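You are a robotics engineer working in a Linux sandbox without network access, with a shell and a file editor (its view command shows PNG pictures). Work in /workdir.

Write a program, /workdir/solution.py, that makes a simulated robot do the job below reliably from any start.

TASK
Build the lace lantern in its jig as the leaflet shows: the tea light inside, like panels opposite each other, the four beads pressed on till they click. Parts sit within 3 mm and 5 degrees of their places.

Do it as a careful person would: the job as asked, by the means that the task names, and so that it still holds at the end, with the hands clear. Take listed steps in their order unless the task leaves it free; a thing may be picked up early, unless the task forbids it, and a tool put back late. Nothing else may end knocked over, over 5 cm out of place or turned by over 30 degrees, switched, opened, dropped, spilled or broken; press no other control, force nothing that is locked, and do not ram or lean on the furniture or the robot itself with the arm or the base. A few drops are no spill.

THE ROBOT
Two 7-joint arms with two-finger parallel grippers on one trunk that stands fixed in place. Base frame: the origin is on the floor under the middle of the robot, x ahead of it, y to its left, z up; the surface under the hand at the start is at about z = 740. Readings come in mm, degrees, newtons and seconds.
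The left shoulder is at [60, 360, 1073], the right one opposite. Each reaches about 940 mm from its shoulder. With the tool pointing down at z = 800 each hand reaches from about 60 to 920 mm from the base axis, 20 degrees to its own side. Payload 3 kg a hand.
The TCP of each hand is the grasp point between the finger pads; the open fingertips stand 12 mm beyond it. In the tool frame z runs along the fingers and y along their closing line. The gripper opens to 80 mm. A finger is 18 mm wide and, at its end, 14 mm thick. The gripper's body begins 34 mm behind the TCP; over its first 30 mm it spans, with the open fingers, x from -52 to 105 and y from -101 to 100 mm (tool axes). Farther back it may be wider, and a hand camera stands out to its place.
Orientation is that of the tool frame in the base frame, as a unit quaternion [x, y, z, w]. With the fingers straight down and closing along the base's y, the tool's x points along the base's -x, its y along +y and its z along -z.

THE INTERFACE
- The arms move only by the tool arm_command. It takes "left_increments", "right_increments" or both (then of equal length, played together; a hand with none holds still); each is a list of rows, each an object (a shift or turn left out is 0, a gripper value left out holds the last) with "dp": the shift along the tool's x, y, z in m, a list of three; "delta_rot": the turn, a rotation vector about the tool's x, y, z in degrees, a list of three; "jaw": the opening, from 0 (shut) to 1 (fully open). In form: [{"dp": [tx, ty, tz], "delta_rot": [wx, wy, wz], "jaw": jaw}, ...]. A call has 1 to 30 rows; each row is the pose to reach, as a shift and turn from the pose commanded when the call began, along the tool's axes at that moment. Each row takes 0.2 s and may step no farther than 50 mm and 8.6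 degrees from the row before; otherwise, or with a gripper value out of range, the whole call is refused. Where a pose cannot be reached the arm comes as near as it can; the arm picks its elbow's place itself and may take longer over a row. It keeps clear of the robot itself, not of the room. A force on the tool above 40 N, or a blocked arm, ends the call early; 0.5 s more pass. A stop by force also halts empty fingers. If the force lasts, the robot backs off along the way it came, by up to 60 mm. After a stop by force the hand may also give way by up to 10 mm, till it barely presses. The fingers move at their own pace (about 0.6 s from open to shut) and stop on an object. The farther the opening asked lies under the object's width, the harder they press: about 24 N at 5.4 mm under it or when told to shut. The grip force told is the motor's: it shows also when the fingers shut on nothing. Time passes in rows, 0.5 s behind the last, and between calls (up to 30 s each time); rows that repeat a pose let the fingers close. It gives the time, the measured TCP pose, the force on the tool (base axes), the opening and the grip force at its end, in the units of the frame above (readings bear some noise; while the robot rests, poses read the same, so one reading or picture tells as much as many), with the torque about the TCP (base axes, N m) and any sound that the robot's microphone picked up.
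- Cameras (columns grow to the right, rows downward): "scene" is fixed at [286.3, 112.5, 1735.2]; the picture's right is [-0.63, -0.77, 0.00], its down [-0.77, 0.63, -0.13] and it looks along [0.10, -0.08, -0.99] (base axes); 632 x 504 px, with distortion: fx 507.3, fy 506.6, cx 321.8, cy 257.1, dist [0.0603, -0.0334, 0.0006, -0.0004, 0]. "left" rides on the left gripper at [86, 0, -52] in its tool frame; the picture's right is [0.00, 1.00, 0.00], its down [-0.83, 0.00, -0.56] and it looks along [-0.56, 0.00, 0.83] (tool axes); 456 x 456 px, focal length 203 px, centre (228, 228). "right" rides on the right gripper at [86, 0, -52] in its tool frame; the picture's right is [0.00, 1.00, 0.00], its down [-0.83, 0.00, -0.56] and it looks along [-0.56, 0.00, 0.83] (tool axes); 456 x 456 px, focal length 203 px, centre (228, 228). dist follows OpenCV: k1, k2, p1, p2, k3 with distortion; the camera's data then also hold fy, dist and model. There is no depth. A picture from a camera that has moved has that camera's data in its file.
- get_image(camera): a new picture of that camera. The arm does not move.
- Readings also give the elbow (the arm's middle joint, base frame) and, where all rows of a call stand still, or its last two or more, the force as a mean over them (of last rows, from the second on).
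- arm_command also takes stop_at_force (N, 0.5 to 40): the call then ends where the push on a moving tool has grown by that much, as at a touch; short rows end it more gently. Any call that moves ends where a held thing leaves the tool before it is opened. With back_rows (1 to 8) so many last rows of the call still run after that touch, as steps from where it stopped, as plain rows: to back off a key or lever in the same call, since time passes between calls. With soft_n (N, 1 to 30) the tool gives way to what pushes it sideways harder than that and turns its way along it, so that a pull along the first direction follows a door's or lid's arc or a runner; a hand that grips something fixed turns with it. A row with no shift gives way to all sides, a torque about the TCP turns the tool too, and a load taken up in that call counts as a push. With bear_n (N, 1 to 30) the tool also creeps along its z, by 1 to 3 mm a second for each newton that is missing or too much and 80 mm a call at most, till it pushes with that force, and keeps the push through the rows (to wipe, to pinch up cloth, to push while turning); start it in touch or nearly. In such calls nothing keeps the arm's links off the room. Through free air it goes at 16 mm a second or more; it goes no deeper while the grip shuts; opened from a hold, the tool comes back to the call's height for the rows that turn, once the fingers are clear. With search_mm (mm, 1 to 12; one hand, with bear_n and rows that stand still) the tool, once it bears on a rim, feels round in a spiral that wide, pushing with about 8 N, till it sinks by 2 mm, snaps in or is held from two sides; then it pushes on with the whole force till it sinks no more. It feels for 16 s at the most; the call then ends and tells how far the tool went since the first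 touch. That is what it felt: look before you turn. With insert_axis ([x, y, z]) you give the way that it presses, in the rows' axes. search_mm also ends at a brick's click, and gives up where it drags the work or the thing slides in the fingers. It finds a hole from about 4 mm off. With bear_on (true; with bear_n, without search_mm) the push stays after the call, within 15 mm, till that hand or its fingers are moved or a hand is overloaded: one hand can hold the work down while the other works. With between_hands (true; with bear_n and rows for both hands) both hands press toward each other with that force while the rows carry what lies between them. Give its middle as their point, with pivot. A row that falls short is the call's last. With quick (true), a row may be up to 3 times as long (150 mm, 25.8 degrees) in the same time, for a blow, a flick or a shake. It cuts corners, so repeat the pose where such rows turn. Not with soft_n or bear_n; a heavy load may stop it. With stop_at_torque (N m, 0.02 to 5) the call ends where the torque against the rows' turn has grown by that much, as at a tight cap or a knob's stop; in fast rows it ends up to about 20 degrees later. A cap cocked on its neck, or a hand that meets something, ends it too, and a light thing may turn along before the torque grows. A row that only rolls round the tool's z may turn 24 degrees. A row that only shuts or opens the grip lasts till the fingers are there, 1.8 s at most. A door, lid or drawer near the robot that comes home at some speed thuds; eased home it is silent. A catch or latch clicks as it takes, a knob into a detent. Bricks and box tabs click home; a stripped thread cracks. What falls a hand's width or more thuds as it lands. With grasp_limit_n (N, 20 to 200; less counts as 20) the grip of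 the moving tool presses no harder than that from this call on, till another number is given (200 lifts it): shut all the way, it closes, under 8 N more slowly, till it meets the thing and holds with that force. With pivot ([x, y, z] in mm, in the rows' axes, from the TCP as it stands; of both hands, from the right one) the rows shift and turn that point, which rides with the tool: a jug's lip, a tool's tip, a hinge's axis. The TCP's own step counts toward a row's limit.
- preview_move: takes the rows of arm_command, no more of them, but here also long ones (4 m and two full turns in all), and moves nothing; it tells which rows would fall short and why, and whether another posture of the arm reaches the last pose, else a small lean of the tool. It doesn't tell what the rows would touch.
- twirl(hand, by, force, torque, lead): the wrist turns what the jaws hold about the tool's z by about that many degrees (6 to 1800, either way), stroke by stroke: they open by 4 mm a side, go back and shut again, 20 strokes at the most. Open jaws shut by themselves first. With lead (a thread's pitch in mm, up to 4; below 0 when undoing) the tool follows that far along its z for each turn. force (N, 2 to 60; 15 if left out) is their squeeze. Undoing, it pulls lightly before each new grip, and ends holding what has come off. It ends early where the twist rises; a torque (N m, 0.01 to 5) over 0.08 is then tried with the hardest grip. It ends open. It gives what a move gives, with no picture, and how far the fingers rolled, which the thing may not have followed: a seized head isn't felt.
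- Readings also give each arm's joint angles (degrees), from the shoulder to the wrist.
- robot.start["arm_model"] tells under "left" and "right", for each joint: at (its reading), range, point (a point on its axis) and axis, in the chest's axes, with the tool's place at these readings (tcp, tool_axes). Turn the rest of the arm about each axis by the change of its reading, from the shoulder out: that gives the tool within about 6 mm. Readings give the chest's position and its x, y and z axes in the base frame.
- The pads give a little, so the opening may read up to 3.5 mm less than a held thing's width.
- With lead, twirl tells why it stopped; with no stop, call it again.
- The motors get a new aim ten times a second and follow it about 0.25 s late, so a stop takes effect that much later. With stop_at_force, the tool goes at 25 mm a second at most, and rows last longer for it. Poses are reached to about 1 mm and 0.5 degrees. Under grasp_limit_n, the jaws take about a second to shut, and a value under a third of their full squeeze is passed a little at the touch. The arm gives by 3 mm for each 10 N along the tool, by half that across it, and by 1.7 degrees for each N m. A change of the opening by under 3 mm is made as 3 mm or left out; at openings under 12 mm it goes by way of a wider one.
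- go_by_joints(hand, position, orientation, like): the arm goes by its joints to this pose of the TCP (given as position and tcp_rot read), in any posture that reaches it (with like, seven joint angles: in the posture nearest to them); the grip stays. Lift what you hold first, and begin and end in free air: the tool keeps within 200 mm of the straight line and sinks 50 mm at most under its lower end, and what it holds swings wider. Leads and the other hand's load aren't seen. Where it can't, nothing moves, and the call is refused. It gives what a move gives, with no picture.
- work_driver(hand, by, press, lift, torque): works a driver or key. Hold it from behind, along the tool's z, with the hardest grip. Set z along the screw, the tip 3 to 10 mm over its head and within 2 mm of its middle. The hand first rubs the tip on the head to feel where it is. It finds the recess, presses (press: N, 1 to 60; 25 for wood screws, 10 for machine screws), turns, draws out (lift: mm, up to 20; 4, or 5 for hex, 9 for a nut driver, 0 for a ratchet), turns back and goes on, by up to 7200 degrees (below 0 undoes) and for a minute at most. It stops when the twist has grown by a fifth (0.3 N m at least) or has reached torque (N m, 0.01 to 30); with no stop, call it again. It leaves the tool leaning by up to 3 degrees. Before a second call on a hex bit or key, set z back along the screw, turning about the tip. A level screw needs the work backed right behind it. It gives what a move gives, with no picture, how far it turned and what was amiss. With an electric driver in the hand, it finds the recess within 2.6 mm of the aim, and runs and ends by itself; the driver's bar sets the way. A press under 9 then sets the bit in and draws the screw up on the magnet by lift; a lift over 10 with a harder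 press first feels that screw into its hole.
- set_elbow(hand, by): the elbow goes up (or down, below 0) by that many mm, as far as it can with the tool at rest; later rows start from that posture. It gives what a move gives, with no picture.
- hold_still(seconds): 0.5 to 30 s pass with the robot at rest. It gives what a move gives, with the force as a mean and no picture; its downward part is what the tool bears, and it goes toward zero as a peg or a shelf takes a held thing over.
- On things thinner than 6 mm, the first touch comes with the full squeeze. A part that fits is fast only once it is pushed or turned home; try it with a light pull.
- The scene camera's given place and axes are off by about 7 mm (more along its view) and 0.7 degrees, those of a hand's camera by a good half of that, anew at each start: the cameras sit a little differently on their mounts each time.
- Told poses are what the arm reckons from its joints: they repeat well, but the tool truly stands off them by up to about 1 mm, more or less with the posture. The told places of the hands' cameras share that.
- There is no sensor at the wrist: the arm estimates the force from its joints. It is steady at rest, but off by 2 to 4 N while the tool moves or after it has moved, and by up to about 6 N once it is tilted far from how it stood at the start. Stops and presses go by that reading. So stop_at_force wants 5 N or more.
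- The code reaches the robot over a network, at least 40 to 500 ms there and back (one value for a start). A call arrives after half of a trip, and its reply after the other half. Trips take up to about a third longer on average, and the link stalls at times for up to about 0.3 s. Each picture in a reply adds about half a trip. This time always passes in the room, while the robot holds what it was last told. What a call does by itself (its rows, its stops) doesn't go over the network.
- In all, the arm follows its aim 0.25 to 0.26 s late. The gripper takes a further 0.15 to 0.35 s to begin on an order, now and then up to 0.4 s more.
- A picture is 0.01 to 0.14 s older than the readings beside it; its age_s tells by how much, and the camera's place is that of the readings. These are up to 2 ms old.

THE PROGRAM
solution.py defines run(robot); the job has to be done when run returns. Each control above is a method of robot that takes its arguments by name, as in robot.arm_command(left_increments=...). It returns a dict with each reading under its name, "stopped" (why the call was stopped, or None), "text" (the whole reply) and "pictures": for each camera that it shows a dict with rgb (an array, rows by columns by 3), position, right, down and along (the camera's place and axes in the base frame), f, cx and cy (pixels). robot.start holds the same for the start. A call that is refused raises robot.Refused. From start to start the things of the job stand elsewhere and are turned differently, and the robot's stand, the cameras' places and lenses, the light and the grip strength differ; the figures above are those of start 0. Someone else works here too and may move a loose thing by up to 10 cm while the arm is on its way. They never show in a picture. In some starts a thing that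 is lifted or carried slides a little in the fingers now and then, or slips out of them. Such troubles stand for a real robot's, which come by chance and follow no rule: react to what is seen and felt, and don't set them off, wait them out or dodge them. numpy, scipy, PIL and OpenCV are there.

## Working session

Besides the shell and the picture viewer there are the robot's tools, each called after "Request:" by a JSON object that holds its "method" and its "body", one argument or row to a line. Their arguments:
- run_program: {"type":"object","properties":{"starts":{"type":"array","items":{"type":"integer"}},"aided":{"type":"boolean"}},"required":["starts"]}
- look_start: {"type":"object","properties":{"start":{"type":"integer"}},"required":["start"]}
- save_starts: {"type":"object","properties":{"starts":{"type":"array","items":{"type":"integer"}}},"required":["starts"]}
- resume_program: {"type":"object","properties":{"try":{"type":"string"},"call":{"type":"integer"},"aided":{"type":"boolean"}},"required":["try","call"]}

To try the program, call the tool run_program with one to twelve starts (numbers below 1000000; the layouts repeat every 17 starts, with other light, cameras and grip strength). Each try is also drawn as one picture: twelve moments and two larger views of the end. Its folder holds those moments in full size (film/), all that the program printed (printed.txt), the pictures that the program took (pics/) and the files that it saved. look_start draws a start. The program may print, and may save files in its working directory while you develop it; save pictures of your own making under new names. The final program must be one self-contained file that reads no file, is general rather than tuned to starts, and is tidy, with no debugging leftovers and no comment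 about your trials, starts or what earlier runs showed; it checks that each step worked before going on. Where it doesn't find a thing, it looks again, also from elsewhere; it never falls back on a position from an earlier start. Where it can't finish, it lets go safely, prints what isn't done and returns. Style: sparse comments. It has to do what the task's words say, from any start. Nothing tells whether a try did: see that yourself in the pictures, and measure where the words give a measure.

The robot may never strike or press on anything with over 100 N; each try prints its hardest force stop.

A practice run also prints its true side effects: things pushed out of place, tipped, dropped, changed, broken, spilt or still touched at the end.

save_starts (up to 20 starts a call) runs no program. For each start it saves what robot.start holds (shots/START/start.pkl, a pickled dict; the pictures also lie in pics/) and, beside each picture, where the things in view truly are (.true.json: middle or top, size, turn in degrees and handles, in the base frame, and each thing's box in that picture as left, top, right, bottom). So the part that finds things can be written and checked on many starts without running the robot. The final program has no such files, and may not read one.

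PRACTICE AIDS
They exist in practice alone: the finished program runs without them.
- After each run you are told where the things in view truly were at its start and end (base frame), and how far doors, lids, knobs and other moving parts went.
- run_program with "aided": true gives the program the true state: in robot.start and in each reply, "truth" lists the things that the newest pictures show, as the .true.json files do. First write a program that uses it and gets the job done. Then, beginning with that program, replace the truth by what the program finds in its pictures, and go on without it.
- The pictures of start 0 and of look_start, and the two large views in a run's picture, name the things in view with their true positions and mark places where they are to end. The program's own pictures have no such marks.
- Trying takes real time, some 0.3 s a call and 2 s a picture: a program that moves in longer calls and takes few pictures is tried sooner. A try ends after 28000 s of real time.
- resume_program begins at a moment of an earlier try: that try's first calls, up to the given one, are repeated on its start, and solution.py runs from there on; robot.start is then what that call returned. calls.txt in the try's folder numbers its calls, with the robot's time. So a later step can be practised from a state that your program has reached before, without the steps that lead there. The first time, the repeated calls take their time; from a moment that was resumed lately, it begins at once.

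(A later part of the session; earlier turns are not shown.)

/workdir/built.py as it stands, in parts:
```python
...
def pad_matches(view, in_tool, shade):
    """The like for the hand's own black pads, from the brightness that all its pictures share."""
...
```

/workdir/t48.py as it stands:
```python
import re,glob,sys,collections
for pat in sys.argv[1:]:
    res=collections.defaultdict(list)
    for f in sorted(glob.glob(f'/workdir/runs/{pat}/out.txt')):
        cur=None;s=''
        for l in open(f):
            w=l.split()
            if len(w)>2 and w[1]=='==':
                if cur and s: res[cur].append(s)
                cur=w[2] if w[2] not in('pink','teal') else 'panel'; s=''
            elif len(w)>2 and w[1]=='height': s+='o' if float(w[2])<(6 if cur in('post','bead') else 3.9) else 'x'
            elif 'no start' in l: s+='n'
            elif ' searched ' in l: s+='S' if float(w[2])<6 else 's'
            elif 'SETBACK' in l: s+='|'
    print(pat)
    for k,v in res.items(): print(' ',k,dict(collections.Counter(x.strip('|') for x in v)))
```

Request:
{"method": "run_program", "body": {
  "starts": [143,120,138,148,149,150,151,152,153,154]
}}

```text
start 143: the program ran to its end; ended at 1052 s after 563 calls; force stops 0; side effects: none; picture: runs/039_start143/film.png
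truly, at the start (base frame, mm): lantern post middle [514.0, 115.0, 813.0], turned -90.0 degrees; lantern post middle [514.0, 175.0, 813.0], turned -90.0 degrees; lantern post middle [454.0, 115.0, 813.0], turned -90.0 degrees; lantern post middle [454.0, 175.0, 813.0], turned -90.0 degrees; pink lace panel middle [529.0, -175.0, 796.0], turned -90.0 degrees; pink lace panel middle [425.0, -175.0, 796.0], turned -90.0 degrees; teal lace panel middle [477.0, -175.0, 796.0], turned -90.0 degrees; teal lace panel middle [373.0, -175.0, 796.0], turned -90.0 degrees; battery tea light middle [358.0, 91.0, 767.0], turned -41.0 degrees; lantern top frame middle [344.0, 215.0, 760.0], turned -90.0 degrees; lantern roof middle [482.0, -297.0, 771.0], turned -85.0 degrees; pearl end bead middle [265.0, -71.0, 757.0], turned -86.0 degrees; pearl end bead middle [279.0, 10.0, 757.0], turned -95.0 degrees; pearl end bead middle [290.0, 67.0, 757.0], turned -32.0 degrees; pearl end bead middle [552.0, -257.0, 757.0], turned 21.0 degrees; lantern leaflet middle [721.0, -20.0, 873.0], turned -81.0 degrees
truly, at the end (base frame, mm): lantern post middle [412.0, 28.0, 817.0], turned -91.0 degrees; lantern post middle [496.0, -56.0, 817.0], turned -90.0 degrees; lantern post middle [496.0, 27.0, 817.0], turned -90.0 degrees; lantern post middle [412.0, -56.0, 817.0], turned -90.0 degrees; pink lace panel middle [496.0, -14.0, 814.0], turned -90.0 degrees; pink lace panel middle [412.0, -15.0, 814.0], turned -90.0 degrees; teal lace panel middle [454.0, 28.0, 814.0], turned 180.0 degrees; teal lace panel middle [454.0, -56.0, 814.0], turned 180.0 degrees; lantern top frame middle [454.0, -14.0, 868.0], turned -90.0 degrees; lantern roof middle [453.0, -14.0, 888.0], turned -90.0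 degrees; pearl end bead middle [412.0, -56.0, 881.0], turned -69.0 degrees; pearl end bead middle [496.0, 27.0, 881.0], turned -111.0 degrees; pearl end bead middle [412.0, 28.0, 881.0], turned -49.0 degrees; pearl end bead middle [496.0, -56.0, 882.0], turned 52.0 degrees
The lantern is built.

start 120: the program ran to its end; ended at 861 s after 591 calls; force stops 0; side effects: none; picture: runs/039_start120/film.png
truly, at the start (base frame, mm): lantern post middle [564.0, 115.0, 813.0], turned -90.0 degrees; lantern post middle [564.0, 175.0, 813.0], turned -90.0 degrees; lantern post middle [504.0, 115.0, 813.0], turned -90.0 degrees; lantern post middle [504.0, 175.0, 813.0], turned -90.0 degrees; pink lace panel middle [579.0, -175.0, 796.0], turned -90.0 degrees; pink lace panel middle [475.0, -175.0, 796.0], turned -90.0 degrees; teal lace panel middle [527.0, -175.0, 796.0], turned -90.0 degrees; teal lace panel middle [423.0, -175.0, 796.0], turned -90.0 degrees; battery tea light middle [373.0, 25.0, 767.0], turned 12.0 degrees; lantern top frame middle [394.0, 215.0, 760.0], turned -90.0 degrees; lantern roof middle [463.0, -325.0, 771.0], turned -158.0 degrees; pearl end bead middle [607.0, 37.0, 757.0], turned 30.0 degrees; pearl end bead middle [534.0, -239.0, 757.0], turned 50.0 degrees; pearl end bead middle [305.0, -259.0, 749.0], turned -133.0 degrees; pearl end bead middle [367.0, -78.0, 757.0], turned 111.0 degrees; lantern base middle [504.0, -15.0, 757.0], turned -90.0 degrees
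truly, at the end (base frame, mm): lantern post middle [462.0, -57.0, 817.0], turned -90.0 degrees; lantern post middle [546.0, 27.0, 817.0], turned -180.0 degrees; lantern post middle [547.0, -56.0, 817.0], turned -91.0 degrees; lantern post middle [462.0, 28.0, 817.0], turned -89.0 degrees; pink lace panel middle [547.0, -15.0, 814.0], turned -90.0 degrees; pink lace panel middle [463.0, -14.0, 814.0], turned -90.0 degrees; teal lace panel middle [505.0, 28.0, 814.0], turned 180.0 degrees; teal lace panel middle [505.0, -56.0, 814.0], turned -179.0 degrees; lantern top frame middle [504.0, -15.0, 868.0], turned -90.0 degrees; lantern roof middle [504.0, -14.0, 888.0], turned -90.0 degrees; pearl end bead middle [546.0, 27.0, 881.0], turned -90.0 degrees; pearl end bead middle [547.0, -56.0, 881.0], turned 65.0 degrees; pearl end bead middle [462.0, 28.0, 881.0], turned -88.0 degrees; pearl end bead middle [462.0, -57.0, 881.0], turned 120.0 degrees
The lantern is built.

start 138: the program ran to its end; ended at 1007 s after 616 calls; force stops 0; side effects: none; picture: runs/039_start138/film.png
truly, at the start (base frame, mm): lantern post middle [664.0, 165.0, 813.0], turned -90.0 degrees; lantern post middle [664.0, 225.0, 813.0], turned -90.0 degrees; lantern post middle [604.0, 165.0, 813.0], turned -90.0 degrees; lantern post middle [604.0, 225.0, 813.0], turned -90.0 degrees; pink lace panel middle [679.0, -125.0, 796.0], turned -90.0 degrees; pink lace panel middle [575.0, -125.0, 796.0], turned -90.0 degrees; teal lace panel middle [627.0, -125.0, 796.0], turned -90.0 degrees; teal lace panel middle [523.0, -125.0, 796.0], turned -90.0 degrees; battery tea light middle [475.0, 132.0, 767.0], turned 69.0 degrees; lantern top frame middle [494.0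, 265.0, 760.0], turned -90.0 degrees; lantern roof middle [475.0, -251.0, 771.0], turned -33.0 degrees; pearl end bead middle [689.0, 11.0, 757.0], turned 169.0 degrees; pearl end bead middle [439.0, -179.0, 757.0], turned 117.0 degrees; pearl end bead middle [520.0, -44.0, 757.0], turned 76.0 degrees; pearl end bead middle [422.0, -70.0, 757.0], turned -9.0 degrees; lantern base middle [604.0, 35.0, 757.0], turned -90.0 degrees
truly, at the end (base frame, mm): lantern post middle [562.0, 78.0, 817.0], turned -90.0 degrees; lantern post middle [562.0, -6.0, 817.0], turned -90.0 degrees; lantern post middle [646.0, 78.0, 817.0], turned -90.0 degrees; lantern post middle [646.0, -7.0, 817.0], turned -90.0 degrees; pink lace panel middle [646.0, 35.0, 814.0], turned -90.0 degrees; pink lace panel middle [562.0, 35.0, 814.0], turned -90.0 degrees; teal lace panel middle [604.0, 77.0, 814.0], turned -180.0 degrees; teal lace panel middle [605.0, -7.0, 814.0], turned -180.0 degrees; lantern top frame middle [604.0, 36.0, 868.0], turned -90.0 degrees; lantern roof middle [604.0, 35.0, 888.0], turned 0.0 degrees; pearl end bead middle [562.0, -6.0, 881.0], turned 51.0 degrees; pearl end bead middle [562.0, 78.0, 882.0], turned 127.0 degrees; pearl end bead middle [646.0, -7.0, 881.0], turned -28.0 degrees; pearl end bead middle [646.0, 78.0, 881.0], turned 21.0 degrees
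The lantern is built.

start 148: the program ran to its end; ended at 818 s after 514 calls; force stops 0; side effects: none; picture: runs/039_start148/film.png
truly, at the start (base frame, mm): lantern post middle [564.0, 215.0, 813.0], turned -90.0 degrees; lantern post middle [564.0, 275.0, 813.0], turned -90.0 degrees; lantern post middle [504.0, 215.0, 813.0], turned -90.0 degrees; lantern post middle [504.0, 275.0, 813.0], turned -90.0 degrees; pink lace panel middle [579.0, -75.0, 796.0], turned -90.0 degrees; pink lace panel middle [475.0, -75.0, 796.0], turned -90.0 degrees; teal lace panel middle [527.0, -75.0, 796.0], turned -90.0 degrees; teal lace panel middle [423.0, -75.0, 796.0], turned -90.0 degrees; battery tea light middle [399.0, 151.0, 767.0], turned 136.0 degrees; lantern top frame middle [394.0, 315.0, 760.0], turned -90.0 degrees; lantern roof middle [454.0, -188.0, 771.0], turned -105.0 degrees; pearl end bead middle [586.0, -167.0, 757.0], turned -93.0 degrees; pearl end bead middle [418.0, -7.0, 757.0], turned 17.0 degrees; pearl end bead middle [305.0, 195.0, 749.0], turned 154.0 degrees; pearl end bead middle [331.0, 109.0, 757.0], turned -40.0 degrees; lantern base middle [504.0, 85.0, 757.0], turned -90.0 degrees
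truly, at the end (base frame, mm): lantern post middle [463.0, 127.0, 817.0], turned -91.0 degrees; lantern post middle [462.0, 43.0, 817.0], turned -91.0 degrees; lantern post middle [546.0, 127.0, 817.0], turned -91.0 degrees; lantern post middle [546.0, 43.0, 817.0], turned -91.0 degrees; pink lace panel middle [547.0, 85.0, 814.0], turned -90.0 degrees; pink lace panel middle [462.0, 84.0, 814.0], turned -90.0 degrees; teal lace panel middle [505.0, 126.0, 814.0], turned 0.0 degrees; teal lace panel middle [504.0, 43.0, 814.0], turned 180.0 degrees; lantern top frame middle [504.0, 85.0, 868.0], turned 180.0 degrees; lantern roof middle [505.0, 86.0, 888.0], turned -90.0 degrees; pearl end bead middle [546.0, 43.0, 881.0], turned -63.0 degrees; pearl end bead middle [546.0, 127.0, 882.0], turned 32.0 degrees; pearl end bead middle [463.0, 127.0, 882.0], turned 109.0 degrees; pearl end bead middle [462.0, 43.0, 882.0], turned -56.0 degrees
The lantern is built.

start 149: the program ran to its end; ended at 906 s after 604 calls; force stops 0; side effects: none; picture: runs/039_start149/film.png
truly, at the start (base frame, mm): lantern post middle [714.0, 115.0, 813.0], turned -90.0 degrees; lantern post middle [714.0, 175.0, 813.0], turned -90.0 degrees; lantern post middle [654.0, 115.0, 813.0], turned -90.0 degrees; lantern post middle [654.0, 175.0, 813.0], turned -90.0 degrees; pink lace panel middle [729.0, -175.0, 796.0], turned -90.0 degrees; pink lace panel middle [625.0, -175.0, 796.0], turned -90.0 degrees; teal lace panel middle [677.0, -175.0, 796.0], turned -90.0 degrees; teal lace panel middle [573.0, -175.0, 796.0], turned -90.0 degrees; battery tea light middle [524.0, 55.0, 767.0], turned -90.0 degrees; lantern top frame middle [544.0, 215.0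, 760.0], turned -90.0 degrees; lantern roof middle [709.0, -306.0, 771.0], turned -96.0 degrees; pearl end bead middle [471.0, -133.0, 757.0], turned 46.0 degrees; pearl end bead middle [756.0, -33.0, 757.0], turned -24.0 degrees; pearl end bead middle [744.0, -86.0, 757.0], turned 43.0 degrees; pearl end bead middle [650.0, -199.0, 757.0], turned 44.0 degrees; lantern base middle [654.0, -15.0, 757.0], turned -90.0 degrees
truly, at the end (base frame, mm): lantern post middle [612.0, 28.0, 817.0], turned -90.0 degrees; lantern post middle [612.0, -56.0, 817.0], turned -90.0 degrees; lantern post middle [696.0, 28.0, 817.0], turned -90.0 degrees; lantern post middle [696.0, -56.0, 817.0], turned -90.0 degrees; pink lace panel middle [612.0, -14.0, 814.0], turned -90.0 degrees; teal lace panel middle [654.0, 28.0, 814.0], turned 180.0 degrees; teal lace panel middle [655.0, -56.0, 814.0], turned -180.0 degrees; lantern top frame middle [654.0, -14.0, 868.0], turned -90.0 degrees; lantern roof middle [653.0, -14.0, 888.0], turned -90.0 degrees; pearl end bead middle [612.0, -56.0, 881.0], turned 62.0 degrees; pearl end bead middle [696.0, 28.0, 881.0], turned -130.0 degrees; pearl end bead middle [696.0, -56.0, 881.0], turned 88.0 degrees; pearl end bead middle [612.0, 28.0, 881.0], turned 134.0 degrees
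The lantern is built.

start 150: the program ran to its end; ended at 847 s after 544 calls; force stops 0; side effects: none; picture: runs/039_start150/film.png
truly, at the start (base frame, mm): lantern post middle [564.0, 115.0, 813.0], turned -90.0 degrees; lantern post middle [564.0, 175.0, 813.0], turned -90.0 degrees; lantern post middle [504.0, 115.0, 813.0], turned -90.0 degrees; lantern post middle [504.0, 175.0, 813.0], turned -90.0 degrees; pink lace panel middle [579.0, -175.0, 796.0], turned -90.0 degrees; pink lace panel middle [475.0, -175.0, 796.0], turned -90.0 degrees; teal lace panel middle [527.0, -175.0, 796.0], turned -90.0 degrees; teal lace panel middle [423.0, -175.0, 796.0], turned -90.0 degrees; battery tea light middle [413.0, 99.0, 767.0], turned -37.0 degrees; lantern top frame middle [394.0, 215.0, 760.0], turned -90.0 degrees; lantern roof middle [517.0, -347.0, 771.0], turned -76.0 degrees; pearl end bead middle [305.0, 196.0, 749.0], turned 17.0 degrees; pearl end bead middle [594.0, -95.0, 757.0], turned 75.0 degrees; pearl end bead middle [347.0, 132.0, 757.0], turned 64.0 degrees; pearl end bead middle [382.0, -135.0, 757.0], turned 143.0 degrees; lantern base middle [504.0, -15.0, 757.0], turned -90.0 degrees
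truly, at the end (base frame, mm): lantern post middle [463.0, 28.0, 817.0], turned -90.0 degrees; lantern post middle [463.0, -56.0, 817.0], turned -90.0 degrees; lantern post middle [547.0, 28.0, 817.0], turned -90.0 degrees; lantern post middle [547.0, -56.0, 817.0], turned -90.0 degrees; pink lace panel middle [547.0, -14.0, 814.0], turned -90.0 degrees; pink lace panel middle [463.0, -14.0, 814.0], turned -90.0 degrees; teal lace panel middle [505.0, 28.0, 814.0], turned -180.0 degrees; teal lace panel middle [505.0, -56.0, 814.0], turned 180.0 degrees; lantern top frame middle [505.0, -14.0, 868.0], turned 0.0 degrees; lantern roof middle [505.0, -13.0, 888.0], turned 0.0 degrees; pearl end bead middle [463.0, 28.0, 882.0], turned -27.0 degrees; pearl end bead middle [546.0, -56.0, 882.0], turned 75.0 degrees; pearl end bead middle [547.0, 28.0, 881.0], turned 32.0 degrees; pearl end bead middle [463.0, -56.0, 881.0], turned -146.0 degrees
The lantern is built.

start 151: the program ran to its end; ended at 1081 s after 674 calls; force stops 0; side effects: none; picture: runs/039_start151/film.png
truly, at the start (base frame, mm): lantern post middle [564.0, 215.0, 813.0], turned -90.0 degrees; lantern post middle [564.0, 275.0, 813.0], turned -90.0 degrees; lantern post middle [504.0, 215.0, 813.0], turned -90.0 degrees; lantern post middle [504.0, 275.0, 813.0], turned -90.0 degrees; pink lace panel middle [579.0, -75.0, 796.0], turned -90.0 degrees; pink lace panel middle [475.0, -75.0, 796.0], turned -90.0 degrees; teal lace panel middle [527.0, -75.0, 796.0], turned -90.0 degrees; teal lace panel middle [423.0, -75.0, 796.0], turned -90.0 degrees; battery tea light middle [372.0, 97.0, 767.0], turned 110.0 degrees; lantern top frame middle [394.0, 315.0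, 760.0], turned -90.0 degrees; lantern roof middle [405.0, -233.0, 771.0], turned -159.0 degrees; pearl end bead middle [498.0, -37.0, 757.0], turned 87.0 degrees; pearl end bead middle [666.0, -40.0, 748.0], turned 88.0 degrees; pearl end bead middle [587.0, 84.0, 757.0], turned -30.0 degrees; pearl end bead middle [668.0, 41.0, 748.0], turned -92.0 degrees; lantern leaflet middle [797.0, 48.0, 873.0], turned -92.0 degrees
truly, at the end (base frame, mm): lantern post middle [462.0, 128.0, 817.0], turned -90.0 degrees; lantern post middle [463.0, 44.0, 817.0], turned -89.0 degrees; lantern post middle [547.0, 128.0, 817.0], turned -90.0 degrees; lantern post middle [547.0, 43.0, 817.0], turned -91.0 degrees; pink lace panel middle [462.0, 85.0, 814.0], turned -90.0 degrees; teal lace panel middle [504.0, 127.0, 814.0], turned 0.0 degrees; teal lace panel middle [504.0, 43.0, 814.0], turned 180.0 degrees; lantern top frame middle [505.0, 86.0, 868.0], turned 180.0 degrees; lantern roof middle [505.0, 85.0, 888.0], turned -90.0 degrees; pearl end bead middle [462.0, 128.0, 881.0], turned 95.0 degrees; pearl end bead middle [547.0, 128.0, 881.0], turned -116.0 degrees; pearl end bead middle [547.0, 43.0, 882.0], turned -166.0 degrees; pearl end bead middle [463.0, 44.0, 881.0], turned 43.0 degrees
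The lantern is built.

start 152: the program ran to its end; ended at 1496 s after 937 calls; force stops 0; side effects: none; picture: runs/039_start152/film.png
truly, at the start (base frame, mm): lantern post middle [564.0, 165.0, 813.0], turned -90.0 degrees; lantern post middle [564.0, 225.0, 813.0], turned -90.0 degrees; lantern post middle [504.0, 165.0, 813.0], turned -90.0 degrees; lantern post middle [504.0, 225.0, 813.0], turned -90.0 degrees; pink lace panel middle [579.0, -125.0, 796.0], turned -90.0 degrees; pink lace panel middle [475.0, -125.0, 796.0], turned -90.0 degrees; teal lace panel middle [527.0, -125.0, 796.0], turned -90.0 degrees; teal lace panel middle [423.0, -125.0, 796.0], turned -90.0 degrees; battery tea light middle [374.0, 105.0, 767.0], turned -90.0 degrees; lantern top frame middle [394.0, 265.0, 760.0], turned -90.0 degrees; lantern roof middle [415.0, -305.0, 771.0], turned -24.0 degrees; pearl end bead middle [501.0, -75.0, 757.0], turned 113.0 degrees; pearl end bead middle [577.0, -192.0, 757.0], turned 40.0 degrees; pearl end bead middle [322.0, 28.0, 757.0], turned 75.0 degrees; pearl end bead middle [332.0, -48.0, 757.0], turned -179.0 degrees; lantern leaflet middle [770.0, 9.0, 873.0], turned -81.0 degrees
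truly, at the end (base frame, mm): lantern post middle [462.0, 77.0, 817.0], turned -90.0 degrees; lantern post middle [462.0, -7.0, 817.0], turned -90.0 degrees; lantern post middle [546.0, 77.0, 817.0], turned -90.0 degrees; lantern post middle [546.0, -6.0, 817.0], turned -90.0 degrees; pink lace panel middle [462.0, 35.0, 814.0], turned -90.0 degrees; teal lace panel middle [505.0, 77.0, 814.0], turned -180.0 degrees; teal lace panel middle [504.0, -6.0, 814.0], turned -180.0 degrees; lantern top frame middle [503.0, 36.0, 868.0], turned 180.0 degrees; lantern roof middle [504.0, 35.0, 888.0], turned 0.0 degrees; pearl end bead middle [462.0, 77.0, 882.0], turned -167.0 degrees; pearl end bead middle [546.0, -6.0, 881.0], turned 70.0 degrees; pearl end bead middle [546.0, 77.0, 881.0], turned -13.0 degrees; pearl end bead middle [462.0, -7.0, 881.0], turned -178.0 degrees
The lantern is built.

start 153: the program ran to its end; ended at 831 s after 558 calls; force stops 0; side effects: none; picture: runs/039_start153/film.png
truly, at the start (base frame, mm): lantern post middle [564.0, 115.0, 813.0], turned -90.0 degrees; lantern post middle [564.0, 175.0, 813.0], turned -90.0 degrees; lantern post middle [504.0, 115.0, 813.0], turned -90.0 degrees; lantern post middle [504.0, 175.0, 813.0], turned -90.0 degrees; pink lace panel middle [579.0, -175.0, 796.0], turned -90.0 degrees; pink lace panel middle [475.0, -175.0, 796.0], turned -90.0 degrees; teal lace panel middle [527.0, -175.0, 796.0], turned -90.0 degrees; teal lace panel middle [423.0, -175.0, 796.0], turned -90.0 degrees; battery tea light middle [388.0, -24.0, 767.0], turned 102.0 degrees; lantern top frame middle [394.0, 215.0, 760.0], turned -90.0 degrees; lantern roof middle [548.0, -306.0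, 771.0], turned 118.0 degrees; pearl end bead middle [623.0, 61.0, 749.0], turned 47.0 degrees; pearl end bead middle [455.0, 134.0, 757.0], turned -22.0 degrees; pearl end bead middle [342.0, 110.0, 757.0], turned -60.0 degrees; pearl end bead middle [337.0, -244.0, 757.0], turned 175.0 degrees; lantern leaflet middle [781.0, -99.0, 873.0], turned -93.0 degrees
truly, at the end (base frame, mm): lantern post middle [463.0, 28.0, 817.0], turned -90.0 degrees; lantern post middle [463.0, -56.0, 817.0], turned -90.0 degrees; lantern post middle [547.0, 28.0, 817.0], turned -90.0 degrees; lantern post middle [547.0, -56.0, 817.0], turned -90.0 degrees; pink lace panel middle [547.0, -15.0, 814.0], turned -90.0 degrees; pink lace panel middle [462.0, -14.0, 814.0], turned -90.0 degrees; teal lace panel middle [505.0, 28.0, 814.0], turned 180.0 degrees; teal lace panel middle [505.0, -56.0, 814.0], turned 180.0 degrees; lantern top frame middle [505.0, -14.0, 868.0], turned -91.0 degrees; lantern roof middle [504.0, -15.0, 888.0], turned -180.0 degrees; pearl end bead middle [463.0, -56.0, 882.0], turned -12.0 degrees; pearl end bead middle [547.0, -56.0, 881.0], turned -82.0 degrees; pearl end bead middle [547.0, 28.0, 881.0], turned -61.0 degrees; pearl end bead middle [463.0, 28.0, 882.0], turned -124.0 degrees
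The lantern is built.

start 154: the program ran to its end; ended at 861 s after 592 calls; force stops 0; side effects: none; picture: runs/039_start154/film.png
truly, at the start (base frame, mm): lantern post middle [564.0, 115.0, 813.0], turned -90.0 degrees; lantern post middle [564.0, 175.0, 813.0], turned -90.0 degrees; lantern post middle [504.0, 115.0, 813.0], turned -90.0 degrees; lantern post middle [504.0, 175.0, 813.0], turned -90.0 degrees; pink lace panel middle [579.0, -175.0, 796.0], turned -90.0 degrees; pink lace panel middle [475.0, -175.0, 796.0], turned -90.0 degrees; teal lace panel middle [527.0, -175.0, 796.0], turned -90.0 degrees; teal lace panel middle [423.0, -175.0, 796.0], turned -90.0 degrees; battery tea light middle [373.0, 25.0, 767.0], turned 12.0 degrees; lantern top frame middle [394.0, 215.0, 760.0], turned -90.0 degrees; lantern roof middle [463.0, -325.0, 771.0], turned -158.0 degrees; pearl end bead middle [607.0, 37.0, 757.0], turned 30.0 degrees; pearl end bead middle [534.0, -239.0, 757.0], turned 50.0 degrees; pearl end bead middle [305.0, -259.0, 749.0], turned -133.0 degrees; pearl end bead middle [367.0, -78.0, 757.0], turned 111.0 degrees; lantern leaflet middle [781.0, 4.0, 873.0], turned -79.0 degrees
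truly, at the end (base frame, mm): lantern post middle [462.0, 28.0, 817.0], turned -89.0 degrees; lantern post middle [462.0, -56.0, 817.0], turned -91.0 degrees; lantern post middle [546.0, 28.0, 817.0], turned -90.0 degrees; lantern post middle [546.0, -56.0, 817.0], turned -90.0 degrees; pink lace panel middle [547.0, -15.0, 814.0], turned -90.0 degrees; pink lace panel middle [463.0, -14.0, 814.0], turned -90.0 degrees; teal lace panel middle [505.0, 28.0, 814.0], turned 180.0 degrees; teal lace panel middle [504.0, -56.0, 814.0], turned -180.0 degrees; lantern top frame middle [504.0, -15.0, 868.0], turned -90.0 degrees; lantern roof middle [504.0, -14.0, 888.0], turned -90.0 degrees; pearl end bead middle [546.0, 28.0, 881.0], turned -91.0 degrees; pearl end bead middle [547.0, -56.0, 881.0], turned 95.0 degrees; pearl end bead middle [462.0, 28.0, 881.0], turned -88.0 degrees; pearl end bead middle [462.0, -56.0, 881.0], turned 141.0 degrees
The lantern is built.
```

```bash
cd /workdir && cat lg.py && python3 lg.py '039_start*' | grep -v 'NO WAY' | cut -c1-220 | head -120; python3 t48.py '039_*'
```

```text
import sys,re,glob
# condensed log: lg.py RUNGLOB [from to]
for f in sorted(glob.glob(f'/workdir/runs/{sys.argv[1]}/out.txt')):
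    print('##',f.split('/')[-2]); seen={}
    a,b=(int(sys.argv[2]),int(sys.argv[3])) if len(sys.argv)>3 else (0,1e9); full=len(sys.argv)>4
    for l in open(f):
        try: n=int(l.split()[0])
        except Exception: continue
        if not a<=n<=b: continue
        if not full and (n<37 or not re.search('SETBACK|STOPPED|REFUSED|SHORT|NO WAY|HARD|INJECT|thud|hunt|spot|nudge|Trace|cpu|Not done|no start|searched|the open|tour',l)): continue
        if ' spot ' in l:
            m=re.findall(r'\[(-?\d\.\d\d), \[([^\]]*)\]\]',l); l=l[:l.find('[')]+' '.join(f"{s}@"+','.join(f'{float(x):.0f}' for x in p.split()) for s,p in m[:2])
        l=re.sub(r'(\d+\.\d)\d(?=[ \]])',r'\1',l.strip()) if not full and ' spot ' not in l else l.strip()
        key=re.sub(r'[-\d.]+','',l)[:30]+str(re.findall(r'-?\d+',l)[1:2]); seen[key]=seen.get(key,0)+1
        if seen[key]<=(99 if full or 'spot' in l else 3): print(l[:190 if full else 130])
## 039_start120
52 spot bead 0.54@103,52,-18,0,-0,0 0.54@103,52,-18,0,-0,0
61 spot bead 0.39@-199,-243,-26,-0,0,0 0.39@-199,-243,-26,-0,0,-0
95 into the open bead [102.9 52.1 -8.1] 2.86
127 spot bead 0.80@-149,40,-18,-0,0,0 0.80@-149,40,-18,-0,0,-75
452 SETBACK bead it is no longer where it was
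457 hunt bead [-142.7 -119.0 -18. ] [40.9 28.1 57.7] [-49.8 -39.8 35.2] [-136.5 -62.8 -8.1]
468 spot bead 0.65@-143,-114,-18,0,0,-0 0.62@-143,-114,-18,0,0,-0
591 cpu 91.3 276.77
## 039_start138
70 into the open bead [-83.8 -78.8 -8.0] 6.69
98 spot bead 0.76@-150,0,-18,0,0,0 0.75@-150,0,-18,0,-0,-45
98 into the open bead [ 84.9 -23.9 -8.2] 5.24
127 spot bead 0.77@-150,80,-16,0,0,-105 0.77@-150,80,-18,-0,0,0
149 searched -1.9 [ 2.2 1.3 -1.9 0.2 0.1 -1.0]
473 searched 8.9 [ 1.9 2.2 8.9 0.4 0. -0.9]
497 SETBACK bead it is no longer where it was
501 hunt bead [-181.6 -104.7 -8.3]
509 spot bead 0.53@-182,-105,-18,0,0,0 0.53@-182,-105,-18,-0,0,0
616 cpu 81.4 269.91
## 039_start143
46 spot bead 0.53@-189,-56,-18,0,0,-0 0.53@-189,-56,-18,-0,0,0
563 cpu 83.5 273.82
## 039_start148
47 spot bead 0.45@-200,108,-26,0,0,0 0.45@-200,108,-26,0,0,-0
380 searched 0.8 [ 3.4 -1.0 0.8 -0.1 -0.0 -1.2]
514 cpu 79.5 278.34
## 039_start149
43 spot bead 0.52@102,-18,-18,0,0,-0 0.52@102,-18,-18,-0,-0,-0
80 into the open bead [ 89.9 -70.8 -8.2] 4.48
108 spot bead 0.68@-149,0,-18,0,-0,-15 0.68@-149,0,-18,-0,0,0
108 into the open bead [102.1 -18.3 -8.2] 2.49
139 spot bead 0.75@-150,100,-18,0,0,0 0.74@-150,100,-18,0,-0,-90
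604 cpu 78.0 264.42
## 039_start150
47 spot bead 0.43@-199,211,-26,-0,0,0 0.43@-199,211,-26,0,0,-0
131 searched -1.7 [ 1.6 0.4 -1.7 0.1 0.5 -0.7]
339 STOPPED left stopped (left hand): the held thing left the tool; the commanded pose is now the measured one [ 24.5 66.8 170.7]
339 SETBACK frame it slipped out of the fingers
342 hunt frame [-62.9 96.3 -18. ] [ 3.5 474.0 -26. ] [112.3 479.0 -26. ] [24.5 66.8 0. ] [-109.8 229.6 -6.1]
350 spot frame 0.71@-58,105,-4,-6,-8,-1 0.10@10,-7,98,0,-0,-0
544 cpu 84.2 345.01
## 039_start151
48 spot bead 0.49@171,-125,-18,-127,1,127 0.46@171,-125,-18,-127,1,127
56 spot bead 0.45@173,-44,-18,-127,0,127 0.41@173,-44,-18,127,0,-127
88 into the open bead [ -5.8 -121.7 -8.2] None
88 into the open bead [82.9 -1.0 -8.2] 4.21
119 spot bead 0.63@-149,-0,-18,0,0,0 0.63@-149,-0,-18,0,0,-75
119 into the open bead [ -5.8 -121.7 -8.2] None
119 into the open bead [ 161.3 -124.9 -18.0] 6.86
146 spot bead 0.78@-161,94,-10,44,82,-45 0.76@-161,94,-10,44,82,-44
146 into the open bead [ -5.8 -121.7 -8.2] None
146 into the open bead [163.6 -43.5 -18.0] 11.36
178 spot bead 0.61@-156,-80,-18,0,0,0 0.58@-156,-80,-18,0,0,0
178 into the open bead [-155.9 86.1 -9.7] 10.44
190 REFUSED left it found no way there; nothing moved [ 31. 7. 5. 153. -12. 39. -191.] [ 45. 4. 0. 159. -76. 52. -23.]
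212 spot bead 0.75@-133,117,-18,-0,0,0 0.72@-133,117,-18,-0,0,0
325 STOPPED left stopped in row 3 (left hand): it sank and bears again, or is held from two sides; the commanded pose is now th [-
325 searched 0.0 [ 0.8 -0.8 0.0 -0.0 -0.0 0.2]
518 searched 0.4 [ 2.4 1.3 0.4 0.2 -0.2 -1.3]
591 nudge bead [ -5.8 -121.7 -8.2] right 40.0 [ 21.1 -145.6 -2.9 -127.2 127.2 0. ] [ 21.1 -118.6 -2.9] [ -5.8 -101.7 -8.2]
610 spot bead 0.69@-6,-102,-18,0,0,0 0.69@-6,-102,-18,0,0,0
673 cpu 102.4 274.70
## 039_start152
392 SETBACK bead it is no longer where it was
397 hunt bead [-128.1 -14.7 -18. ] [41.9 22.1 24.4] [-181.6 -7.0 -8.3]
407 spot bead 0.73@-116,-21,-18,0,0,0 0.70@-116,-21,-18,0,0,0
484 STOPPED right stopped (right hand): the held thing left the tool; the commanded pose is now the measured one [-72.7 0.2 190.2]
484 SETBACK bead it slipped out of the fingers
489 hunt bead [-225.4 7.5 -26. ] [-72.7 0.2 0. ] [ -3.0 -110.0 -8.2]
499 spot bead 0.37@-220,15,-18,73,67,-73 0.33@-220,15,-18,72,67,-72
511 spot bead 0.10@-51,-43,133,-104,38,104
522 spot bead -0.00@-4,-109,-18,0,0,-0
531 spot bead 0.17@-40,40,106,-0,-0,-0 0.11@-48,40,123,72,68,-72
539 spot bead 0.12@-53,50,114,-4,90,4 0.10@-49,41,114,119,16,-119
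548 spot bead 0.15@-207,8,-18,-31,86,31 0.10@-59,-54,133,-62,74,62
558 spot bead 0.06@-213,3,-18,-33,85,33 0.01@-238,-14,-18,5,90,-5
567 spot bead 0.18@-271,143,-18,4,90,-4 0.15@-271,142,-18,3,90,-3
571 spot bead 0.08@-209,174,-18,99,43,-99 0.05@-209,174,-18,99,43,-99
575 spot bead 0.10@-277,139,-18,-82,60,82 0.07@-277,139,-18,-85,58,85
585 spot bead 0.13@-110,-404,-18,-67,71,67 0.12@-152,-365,-18,-9,90,9
594 spot bead 0.26@4,-7,40,-100,43,100 0.23@24,-14,20,117,20,-117
603 spot bead 0.20@-40,-40,125,0,0,-0 0.14@5,-6,40,-95,48,95
607 spot bead 0.22@4,4,40,88,55,-88 0.10@24,-12,20,100,43,-100
615 spot bead 0.22@42,47,133,77,64,-77 0.21@-28,62,114,91,53,-91
624 spot bead 0.16@35,6,106,-0,0,0 0.08@38,50,133,74,66,-74
632 spot bead 0.10@-30,53,114,-126,4,126 0.07@-26,57,114,90,53,-90
640 spot bead 0.14@174,214,-18,64,72,-64 0.09@173,206,-26,-0,0,-0
649 spot bead 0.11@-35,-364,-26,0,-0,0 0.10@-28,-360,-18,-124,6,124
649 into the open bead [-220.5 4.8 -17.8] 13.13
655 SETBACK bead it is no longer where it was
660 hunt bead [-220.5 4.8 -17.8]
670 spot bead 0.34@-214,18,-18,80,62,-80 0.30@-214,18,-18,79,63,-79
678 spot bead 0.20@-41,41,106,0,0,-0 0.09@-49,40,123,73,67,-73
686 spot bead 0.15@17,45,133,25,87,-25 0.12@-52,41,114,-76,65,76
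694 spot bead 0.17@4,-3,40,-91,52,91 0.05@23,49,133,40,83,-40
703 spot bead 0.16@-207,8,-18,-28,87,28 0.11@-232,-8,-18,61,74,-61
713 spot bead 0.15@-222,1,-18,103,39,-103 0.11@-223,1,-18,102,40,-102
722 spot bead 0.15@-118,195,-3,-125,5,125 0.13@-270,143,-18,7,90,-7
730 spot bead 0.06@-118,197,-3,119,16,-119
740 spot bead 0.24@-114,-366,-26,-0,0,0 0.19@-86,-372,-18,29,87,-29
748 spot bead 0.20@-110,-402,-18,-71,68,71 0.17@-110,-402,-18,-71,68,71
754 spot bead 0.18@-60,-396,-18,-63,73,63 0.14@-89,-392,-18,-15,89,15
763 spot bead 0.22@0,-8,40,-8,90,8 0.20@-36,-46,133,-15,89,15
774 spot bead 0.23@41,-42,125,0,-0,-0 0.09@1,-7,40,-16,89,16
782 spot bead 0.17@-6,-42,114,-122,10,122 0.11@-20,-82,-10,-113,26,113
790 spot bead 0.20@42,47,133,80,62,-80 0.17@-24,61,114,104,38,-104
799 spot bead 0.14@27,7,114,2,90,-2 0.07@40,56,133,80,62,-80
807 spot bead 0.11@-36,62,123,70,69,-70 0.08@-26,56,114,102,40,-102
815 spot bead 0.12@176,213,-18,72,68,-72 0.12@134,133,-18,-74,66,74
824 spot bead 0.14@-35,-363,-26,0,-0,0 0.11@-35,-363,-26,0,0,0
824 into the open bead [-216.4 8.1 -17.8] 5.95
851 spot bead 0.79@21,309,-10,45,82,-45 0.78@21,309,-10,45,82,-45
851 into the open bead [ 25.9 301.2 -9.8] 7.53
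874 spot bead 0.76@74,305,-18,0,0,0 0.73@74,305,-18,0,0,0
937 cpu 173.5 275.07
## 039_start153
48 spot bead 0.40@119,76,-26,0,0,-0 0.40@119,76,-26,0,0,-0
82 into the open bead [118.6 75.7 -16.3] 3.80
111 spot bead 0.66@-150,1,-18,0,0,-0 0.65@-149,1,-18,-0,-0,-120
039_*
  tea {'o': 10}
  post {'o': 36, 'xS': 4}
  panel {'o': 39, 'x': 1}
  frame {'o': 10}
  bead {'o': 37, 'xso': 1, 'xS': 2}
  roof {'o': 10}
```

View /workdir/runs/039_start143/film.png

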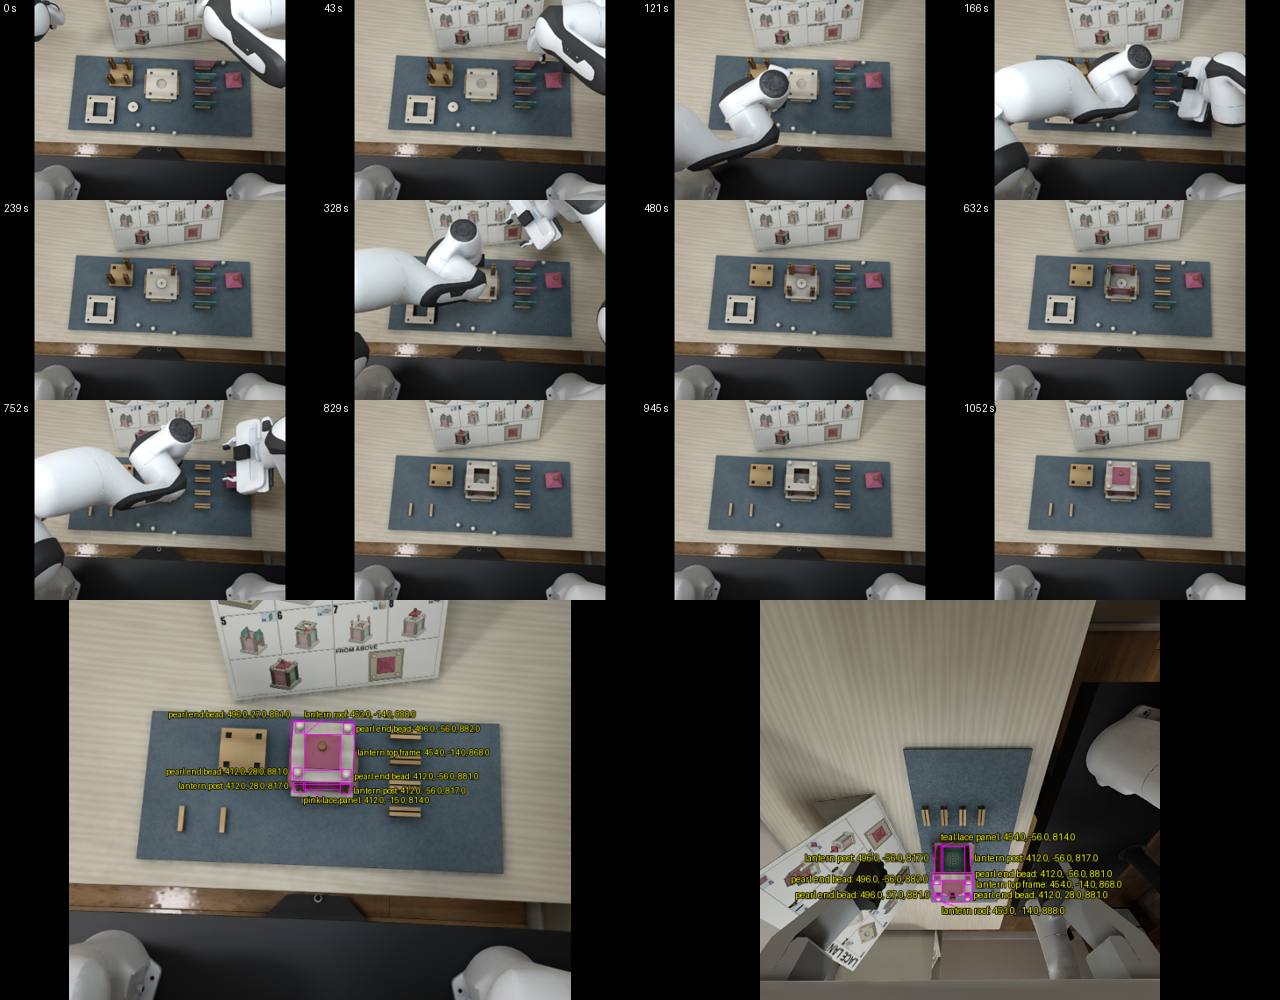

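```bash
cd /workdir && cp -r src src_v10
grep -h ' held \| watch ' runs/039_start1{43,38}/out.txt | cut -c1-150 | grep -A2 'watch 1[01]' | head -50; python3 lg.py '039_start152' 649 660 full | cut -c1-200
```

```text
97 watch 10.64 10.64 [ 178.44 -277.85 155.71] [ 3. 21. 0. 112. 42. 78. -138.]
100 held 0.41 [ 0.5 -0.13 0.11 -0.12 -0.1 -0.25] 0.43 [ 0.86 -0.11 1.67 -0.16 -0.72 -0.42]
103 held 0.41 [ 0.23 -0.03 -0.17 -0.08 0.05 0.18] 0.44 [ 0.54 -0.03 1.33 -0.12 -0.52 0.18]
129 watch 11.74 11.74 [ 150.54 -234.52 155.81] [ 6. 20. 2. 114. 36. 83. -144.]
132 held 0.42 [-1.11 -0.22 1.31 -0.16 -0.11 0.31] 0.42 [-1.58 -0.19 -0.33 -0.19 0.25 0.16]
135 held 0.39 [-0.5 0.11 -0.41 -0.13 0.1 0. ] 0.40 [-0.79 0.08 -2.74 -0.13 0.63 0.15]
161 watch 10.59 10.59 [ 178.2 -194.04 155.86] [ 9. 23. 2. 110. 46. 74. -133.]
164 held 0.43 [-0.58 -0.42 -0.44 -0.2 0.29 -0.42] 0.43 [-1.01 -0.38 -0.46 -0.21 0.65 -0.77]
167 held 0.40 [-0.04 -0.09 -0.56 -0.18 0.22 -0.12] 0.40 [-0.06 -0.11 -0.6 -0.2 0.33 -0.06]
191 watch 10.64 10.64 [ 94.32 -193.95 155.42] [ 12. 11. 1. 128. 50. 69. -137.]
194 held 0.43 [-1.49 -0.21 0.56 0.18 -0.66 0.49] 0.42 [-2.27 -0.13 -1.34 0.19 -0.22 0.29]
197 held 0.40 [-0.45 -0.12 0.19 0.05 -0.14 -0.41] 0.39 [-0.85 -0.08 -1.68 0.12 0.56 -0.42]
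--
264 watch 10.36 10.36 [159.99 201.64 219.03] [ 11. 17. 2. 108. 39. 86. -135.]
267 held 0.42 [ 0.48 -0.07 -0.42 -0.13 0.06 -0.09] 0.49 [ 1.68 -0.05 -3.38 -0.16 -0.26 -0.13]
270 held 0.51 [ 0.3 -0.04 0.41 -0.2 -0.08 0.01] 0.51 [ 0.33 -0.04 0.47 -0.23 -0.04 0. ]
--
543 watch 10.66 10.66 [192.55 192.62 237.25] [ 10. 21. 3. 99. 38. 90. -132.]
546 held 0.21 [ 1.27 -0.19 -0.89 -0.01 0.26 0.39] 0.24 [ 3.97 -0.25 -3.03 -0.13 -3.31 0.25]
549 held 0.22 [ 0.66 0.01 -0.88 0.35 -0.31 0.2 ] 0.21 [ 3.13 0.16 -2.81 0.33 -3.03 0. ]
--
140 watch 10.63 10.63 [ 178.07 -277.65 155.39] [ 4. 49. 1. 67. 42. 89. -125.]
143 held 0.42 [ 0.09 -0.07 0.16 -0.03 0.06 -0.41] 0.42 [-0.16 -0.01 -1.08 0.02 0.48 -0.61]
146 held 0.44 [ 0.47 -0.11 -0.11 -0.04 0.27 -0.63] 0.44 [ 0.53 -0.1 -0.13 -0.05 0.34 -0.81]
172 watch 11.81 11.81 [ 150.3 -234.42 155.27] [ 7. 47. 3. 69. 35. 95. -132.]
175 held 0.47 [-0.14 0.14 -0.15 -0.2 -0.11 -0.29] 0.47 [-0.14 0.15 -0.17 -0.23 -0.21 -0.56]
178 held 0.46 [ 0.13 0.14 -0.16 -0.19 0.22 -0.32] 0.46 [ 0.04 0.15 -0.14 -0.21 0.3 -0.52]
202 watch 10.62 10.63 [ 178.2 -193.86 155.55] [ 9. 52. 4. 62. 42. 85. -119.]
205 held 0.44 [-0.85 -0.16 0.2 0.11 -0. 0.31] 0.44 [-1.21 -0.15 0.36 0.11 0.24 0.26]
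208 held 0.42 [ 0.36 0.19 -0.04 0.2 0.16 -0.39] 0.42 [ 0.42 0.21 -0.07 0.22 0.16 -0.49]
234 watch 10.62 10.63 [ 94.06 -194.03 155.66] [ 12. 34. 3. 91. 46. 76. -126.]
237 held 0.42 [-0.65 0.23 0.11 0.02 -0.25 -0.18] 0.41 [-0.92 0.27 0.22 0.01 -0.21 -0.49]
240 held 0.41 [ 0.49 0.08 0.11 0.04 0.04 -0.48] 0.41 [ 0.62 0.09 0.06 0.05 -0.05 -0.59]
264 watch 10.47 10.47 [-160.69 203.38 219.54] [ 25. -12. 2. 148. 102. 14. -114.]
267 held 0.40 [ 0.67 -0.65 -0.58 -0.16 0.51 -0.05] 0.41 [ 0.94 -0.7 -0.79 -0.14 0.7 0.03]
270 held 0.37 [ 0.23 -0.23 -0.38 -0.02 0.12 -0.79] 0.35 [ 0.43 -0.74 -0.5 -0.06 0.23 -0.05]
298 watch 10.39 10.39 [160.42 202.94 219.01] [ 4. 46. 3. 63. 35. 104. -130.]
301 held 0.45 [ 0.52 -0.34 0.33 0.04 0.27 0.13] 0.45 [ 0.78 -0.33 0.42 0.02 0.59 0.12]
304 held 0.45 [ 0.19 -0.66 -0.25 0.03 -0.03 0.07] 0.45 [ 0.29 -0.69 -0.42 0.04 -0.13 0.11]
--
596 watch 10.69 10.69 [192.91 192.68 237.67] [ 3. 60. 5. 36. 35. 114. -122.]
599 held 0.31 [ 0.3 -0.17 -0.7 0.13 0.14 0.22] 0.30 [ 0.34 -0.17 -0.78 0.15 0.2 0.26]
602 held 0.26 [ 0.37 -0.08 -0.07 -0. 0.03 -0.1 ] 0.26 [ 0.38 -0.09 -0.13 0. 0.07 -0.1 ]
## 039_start152
649 spot bead 0.11@-35,-364,-26,0,-0,0 0.10@-28,-360,-18,-124,6,124
649 into the open bead [-220.58 4.8 -17.88] 13.13
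649 plan bead left 13.13 27 [-220.58 4.8 -17.88] grip [-7.99 0. 13.91] lean [19.96 50. ]
655 hover 0.37 0.14 [ 2.99 3.49 -0.04 0.03 -0.01 -0.94] nearby [0.33, [ 3.72 -24.87 0.11]]
655 SETBACK bead it is no longer where it was
660 hunt bead [-220.58 4.8 -17.88]
```

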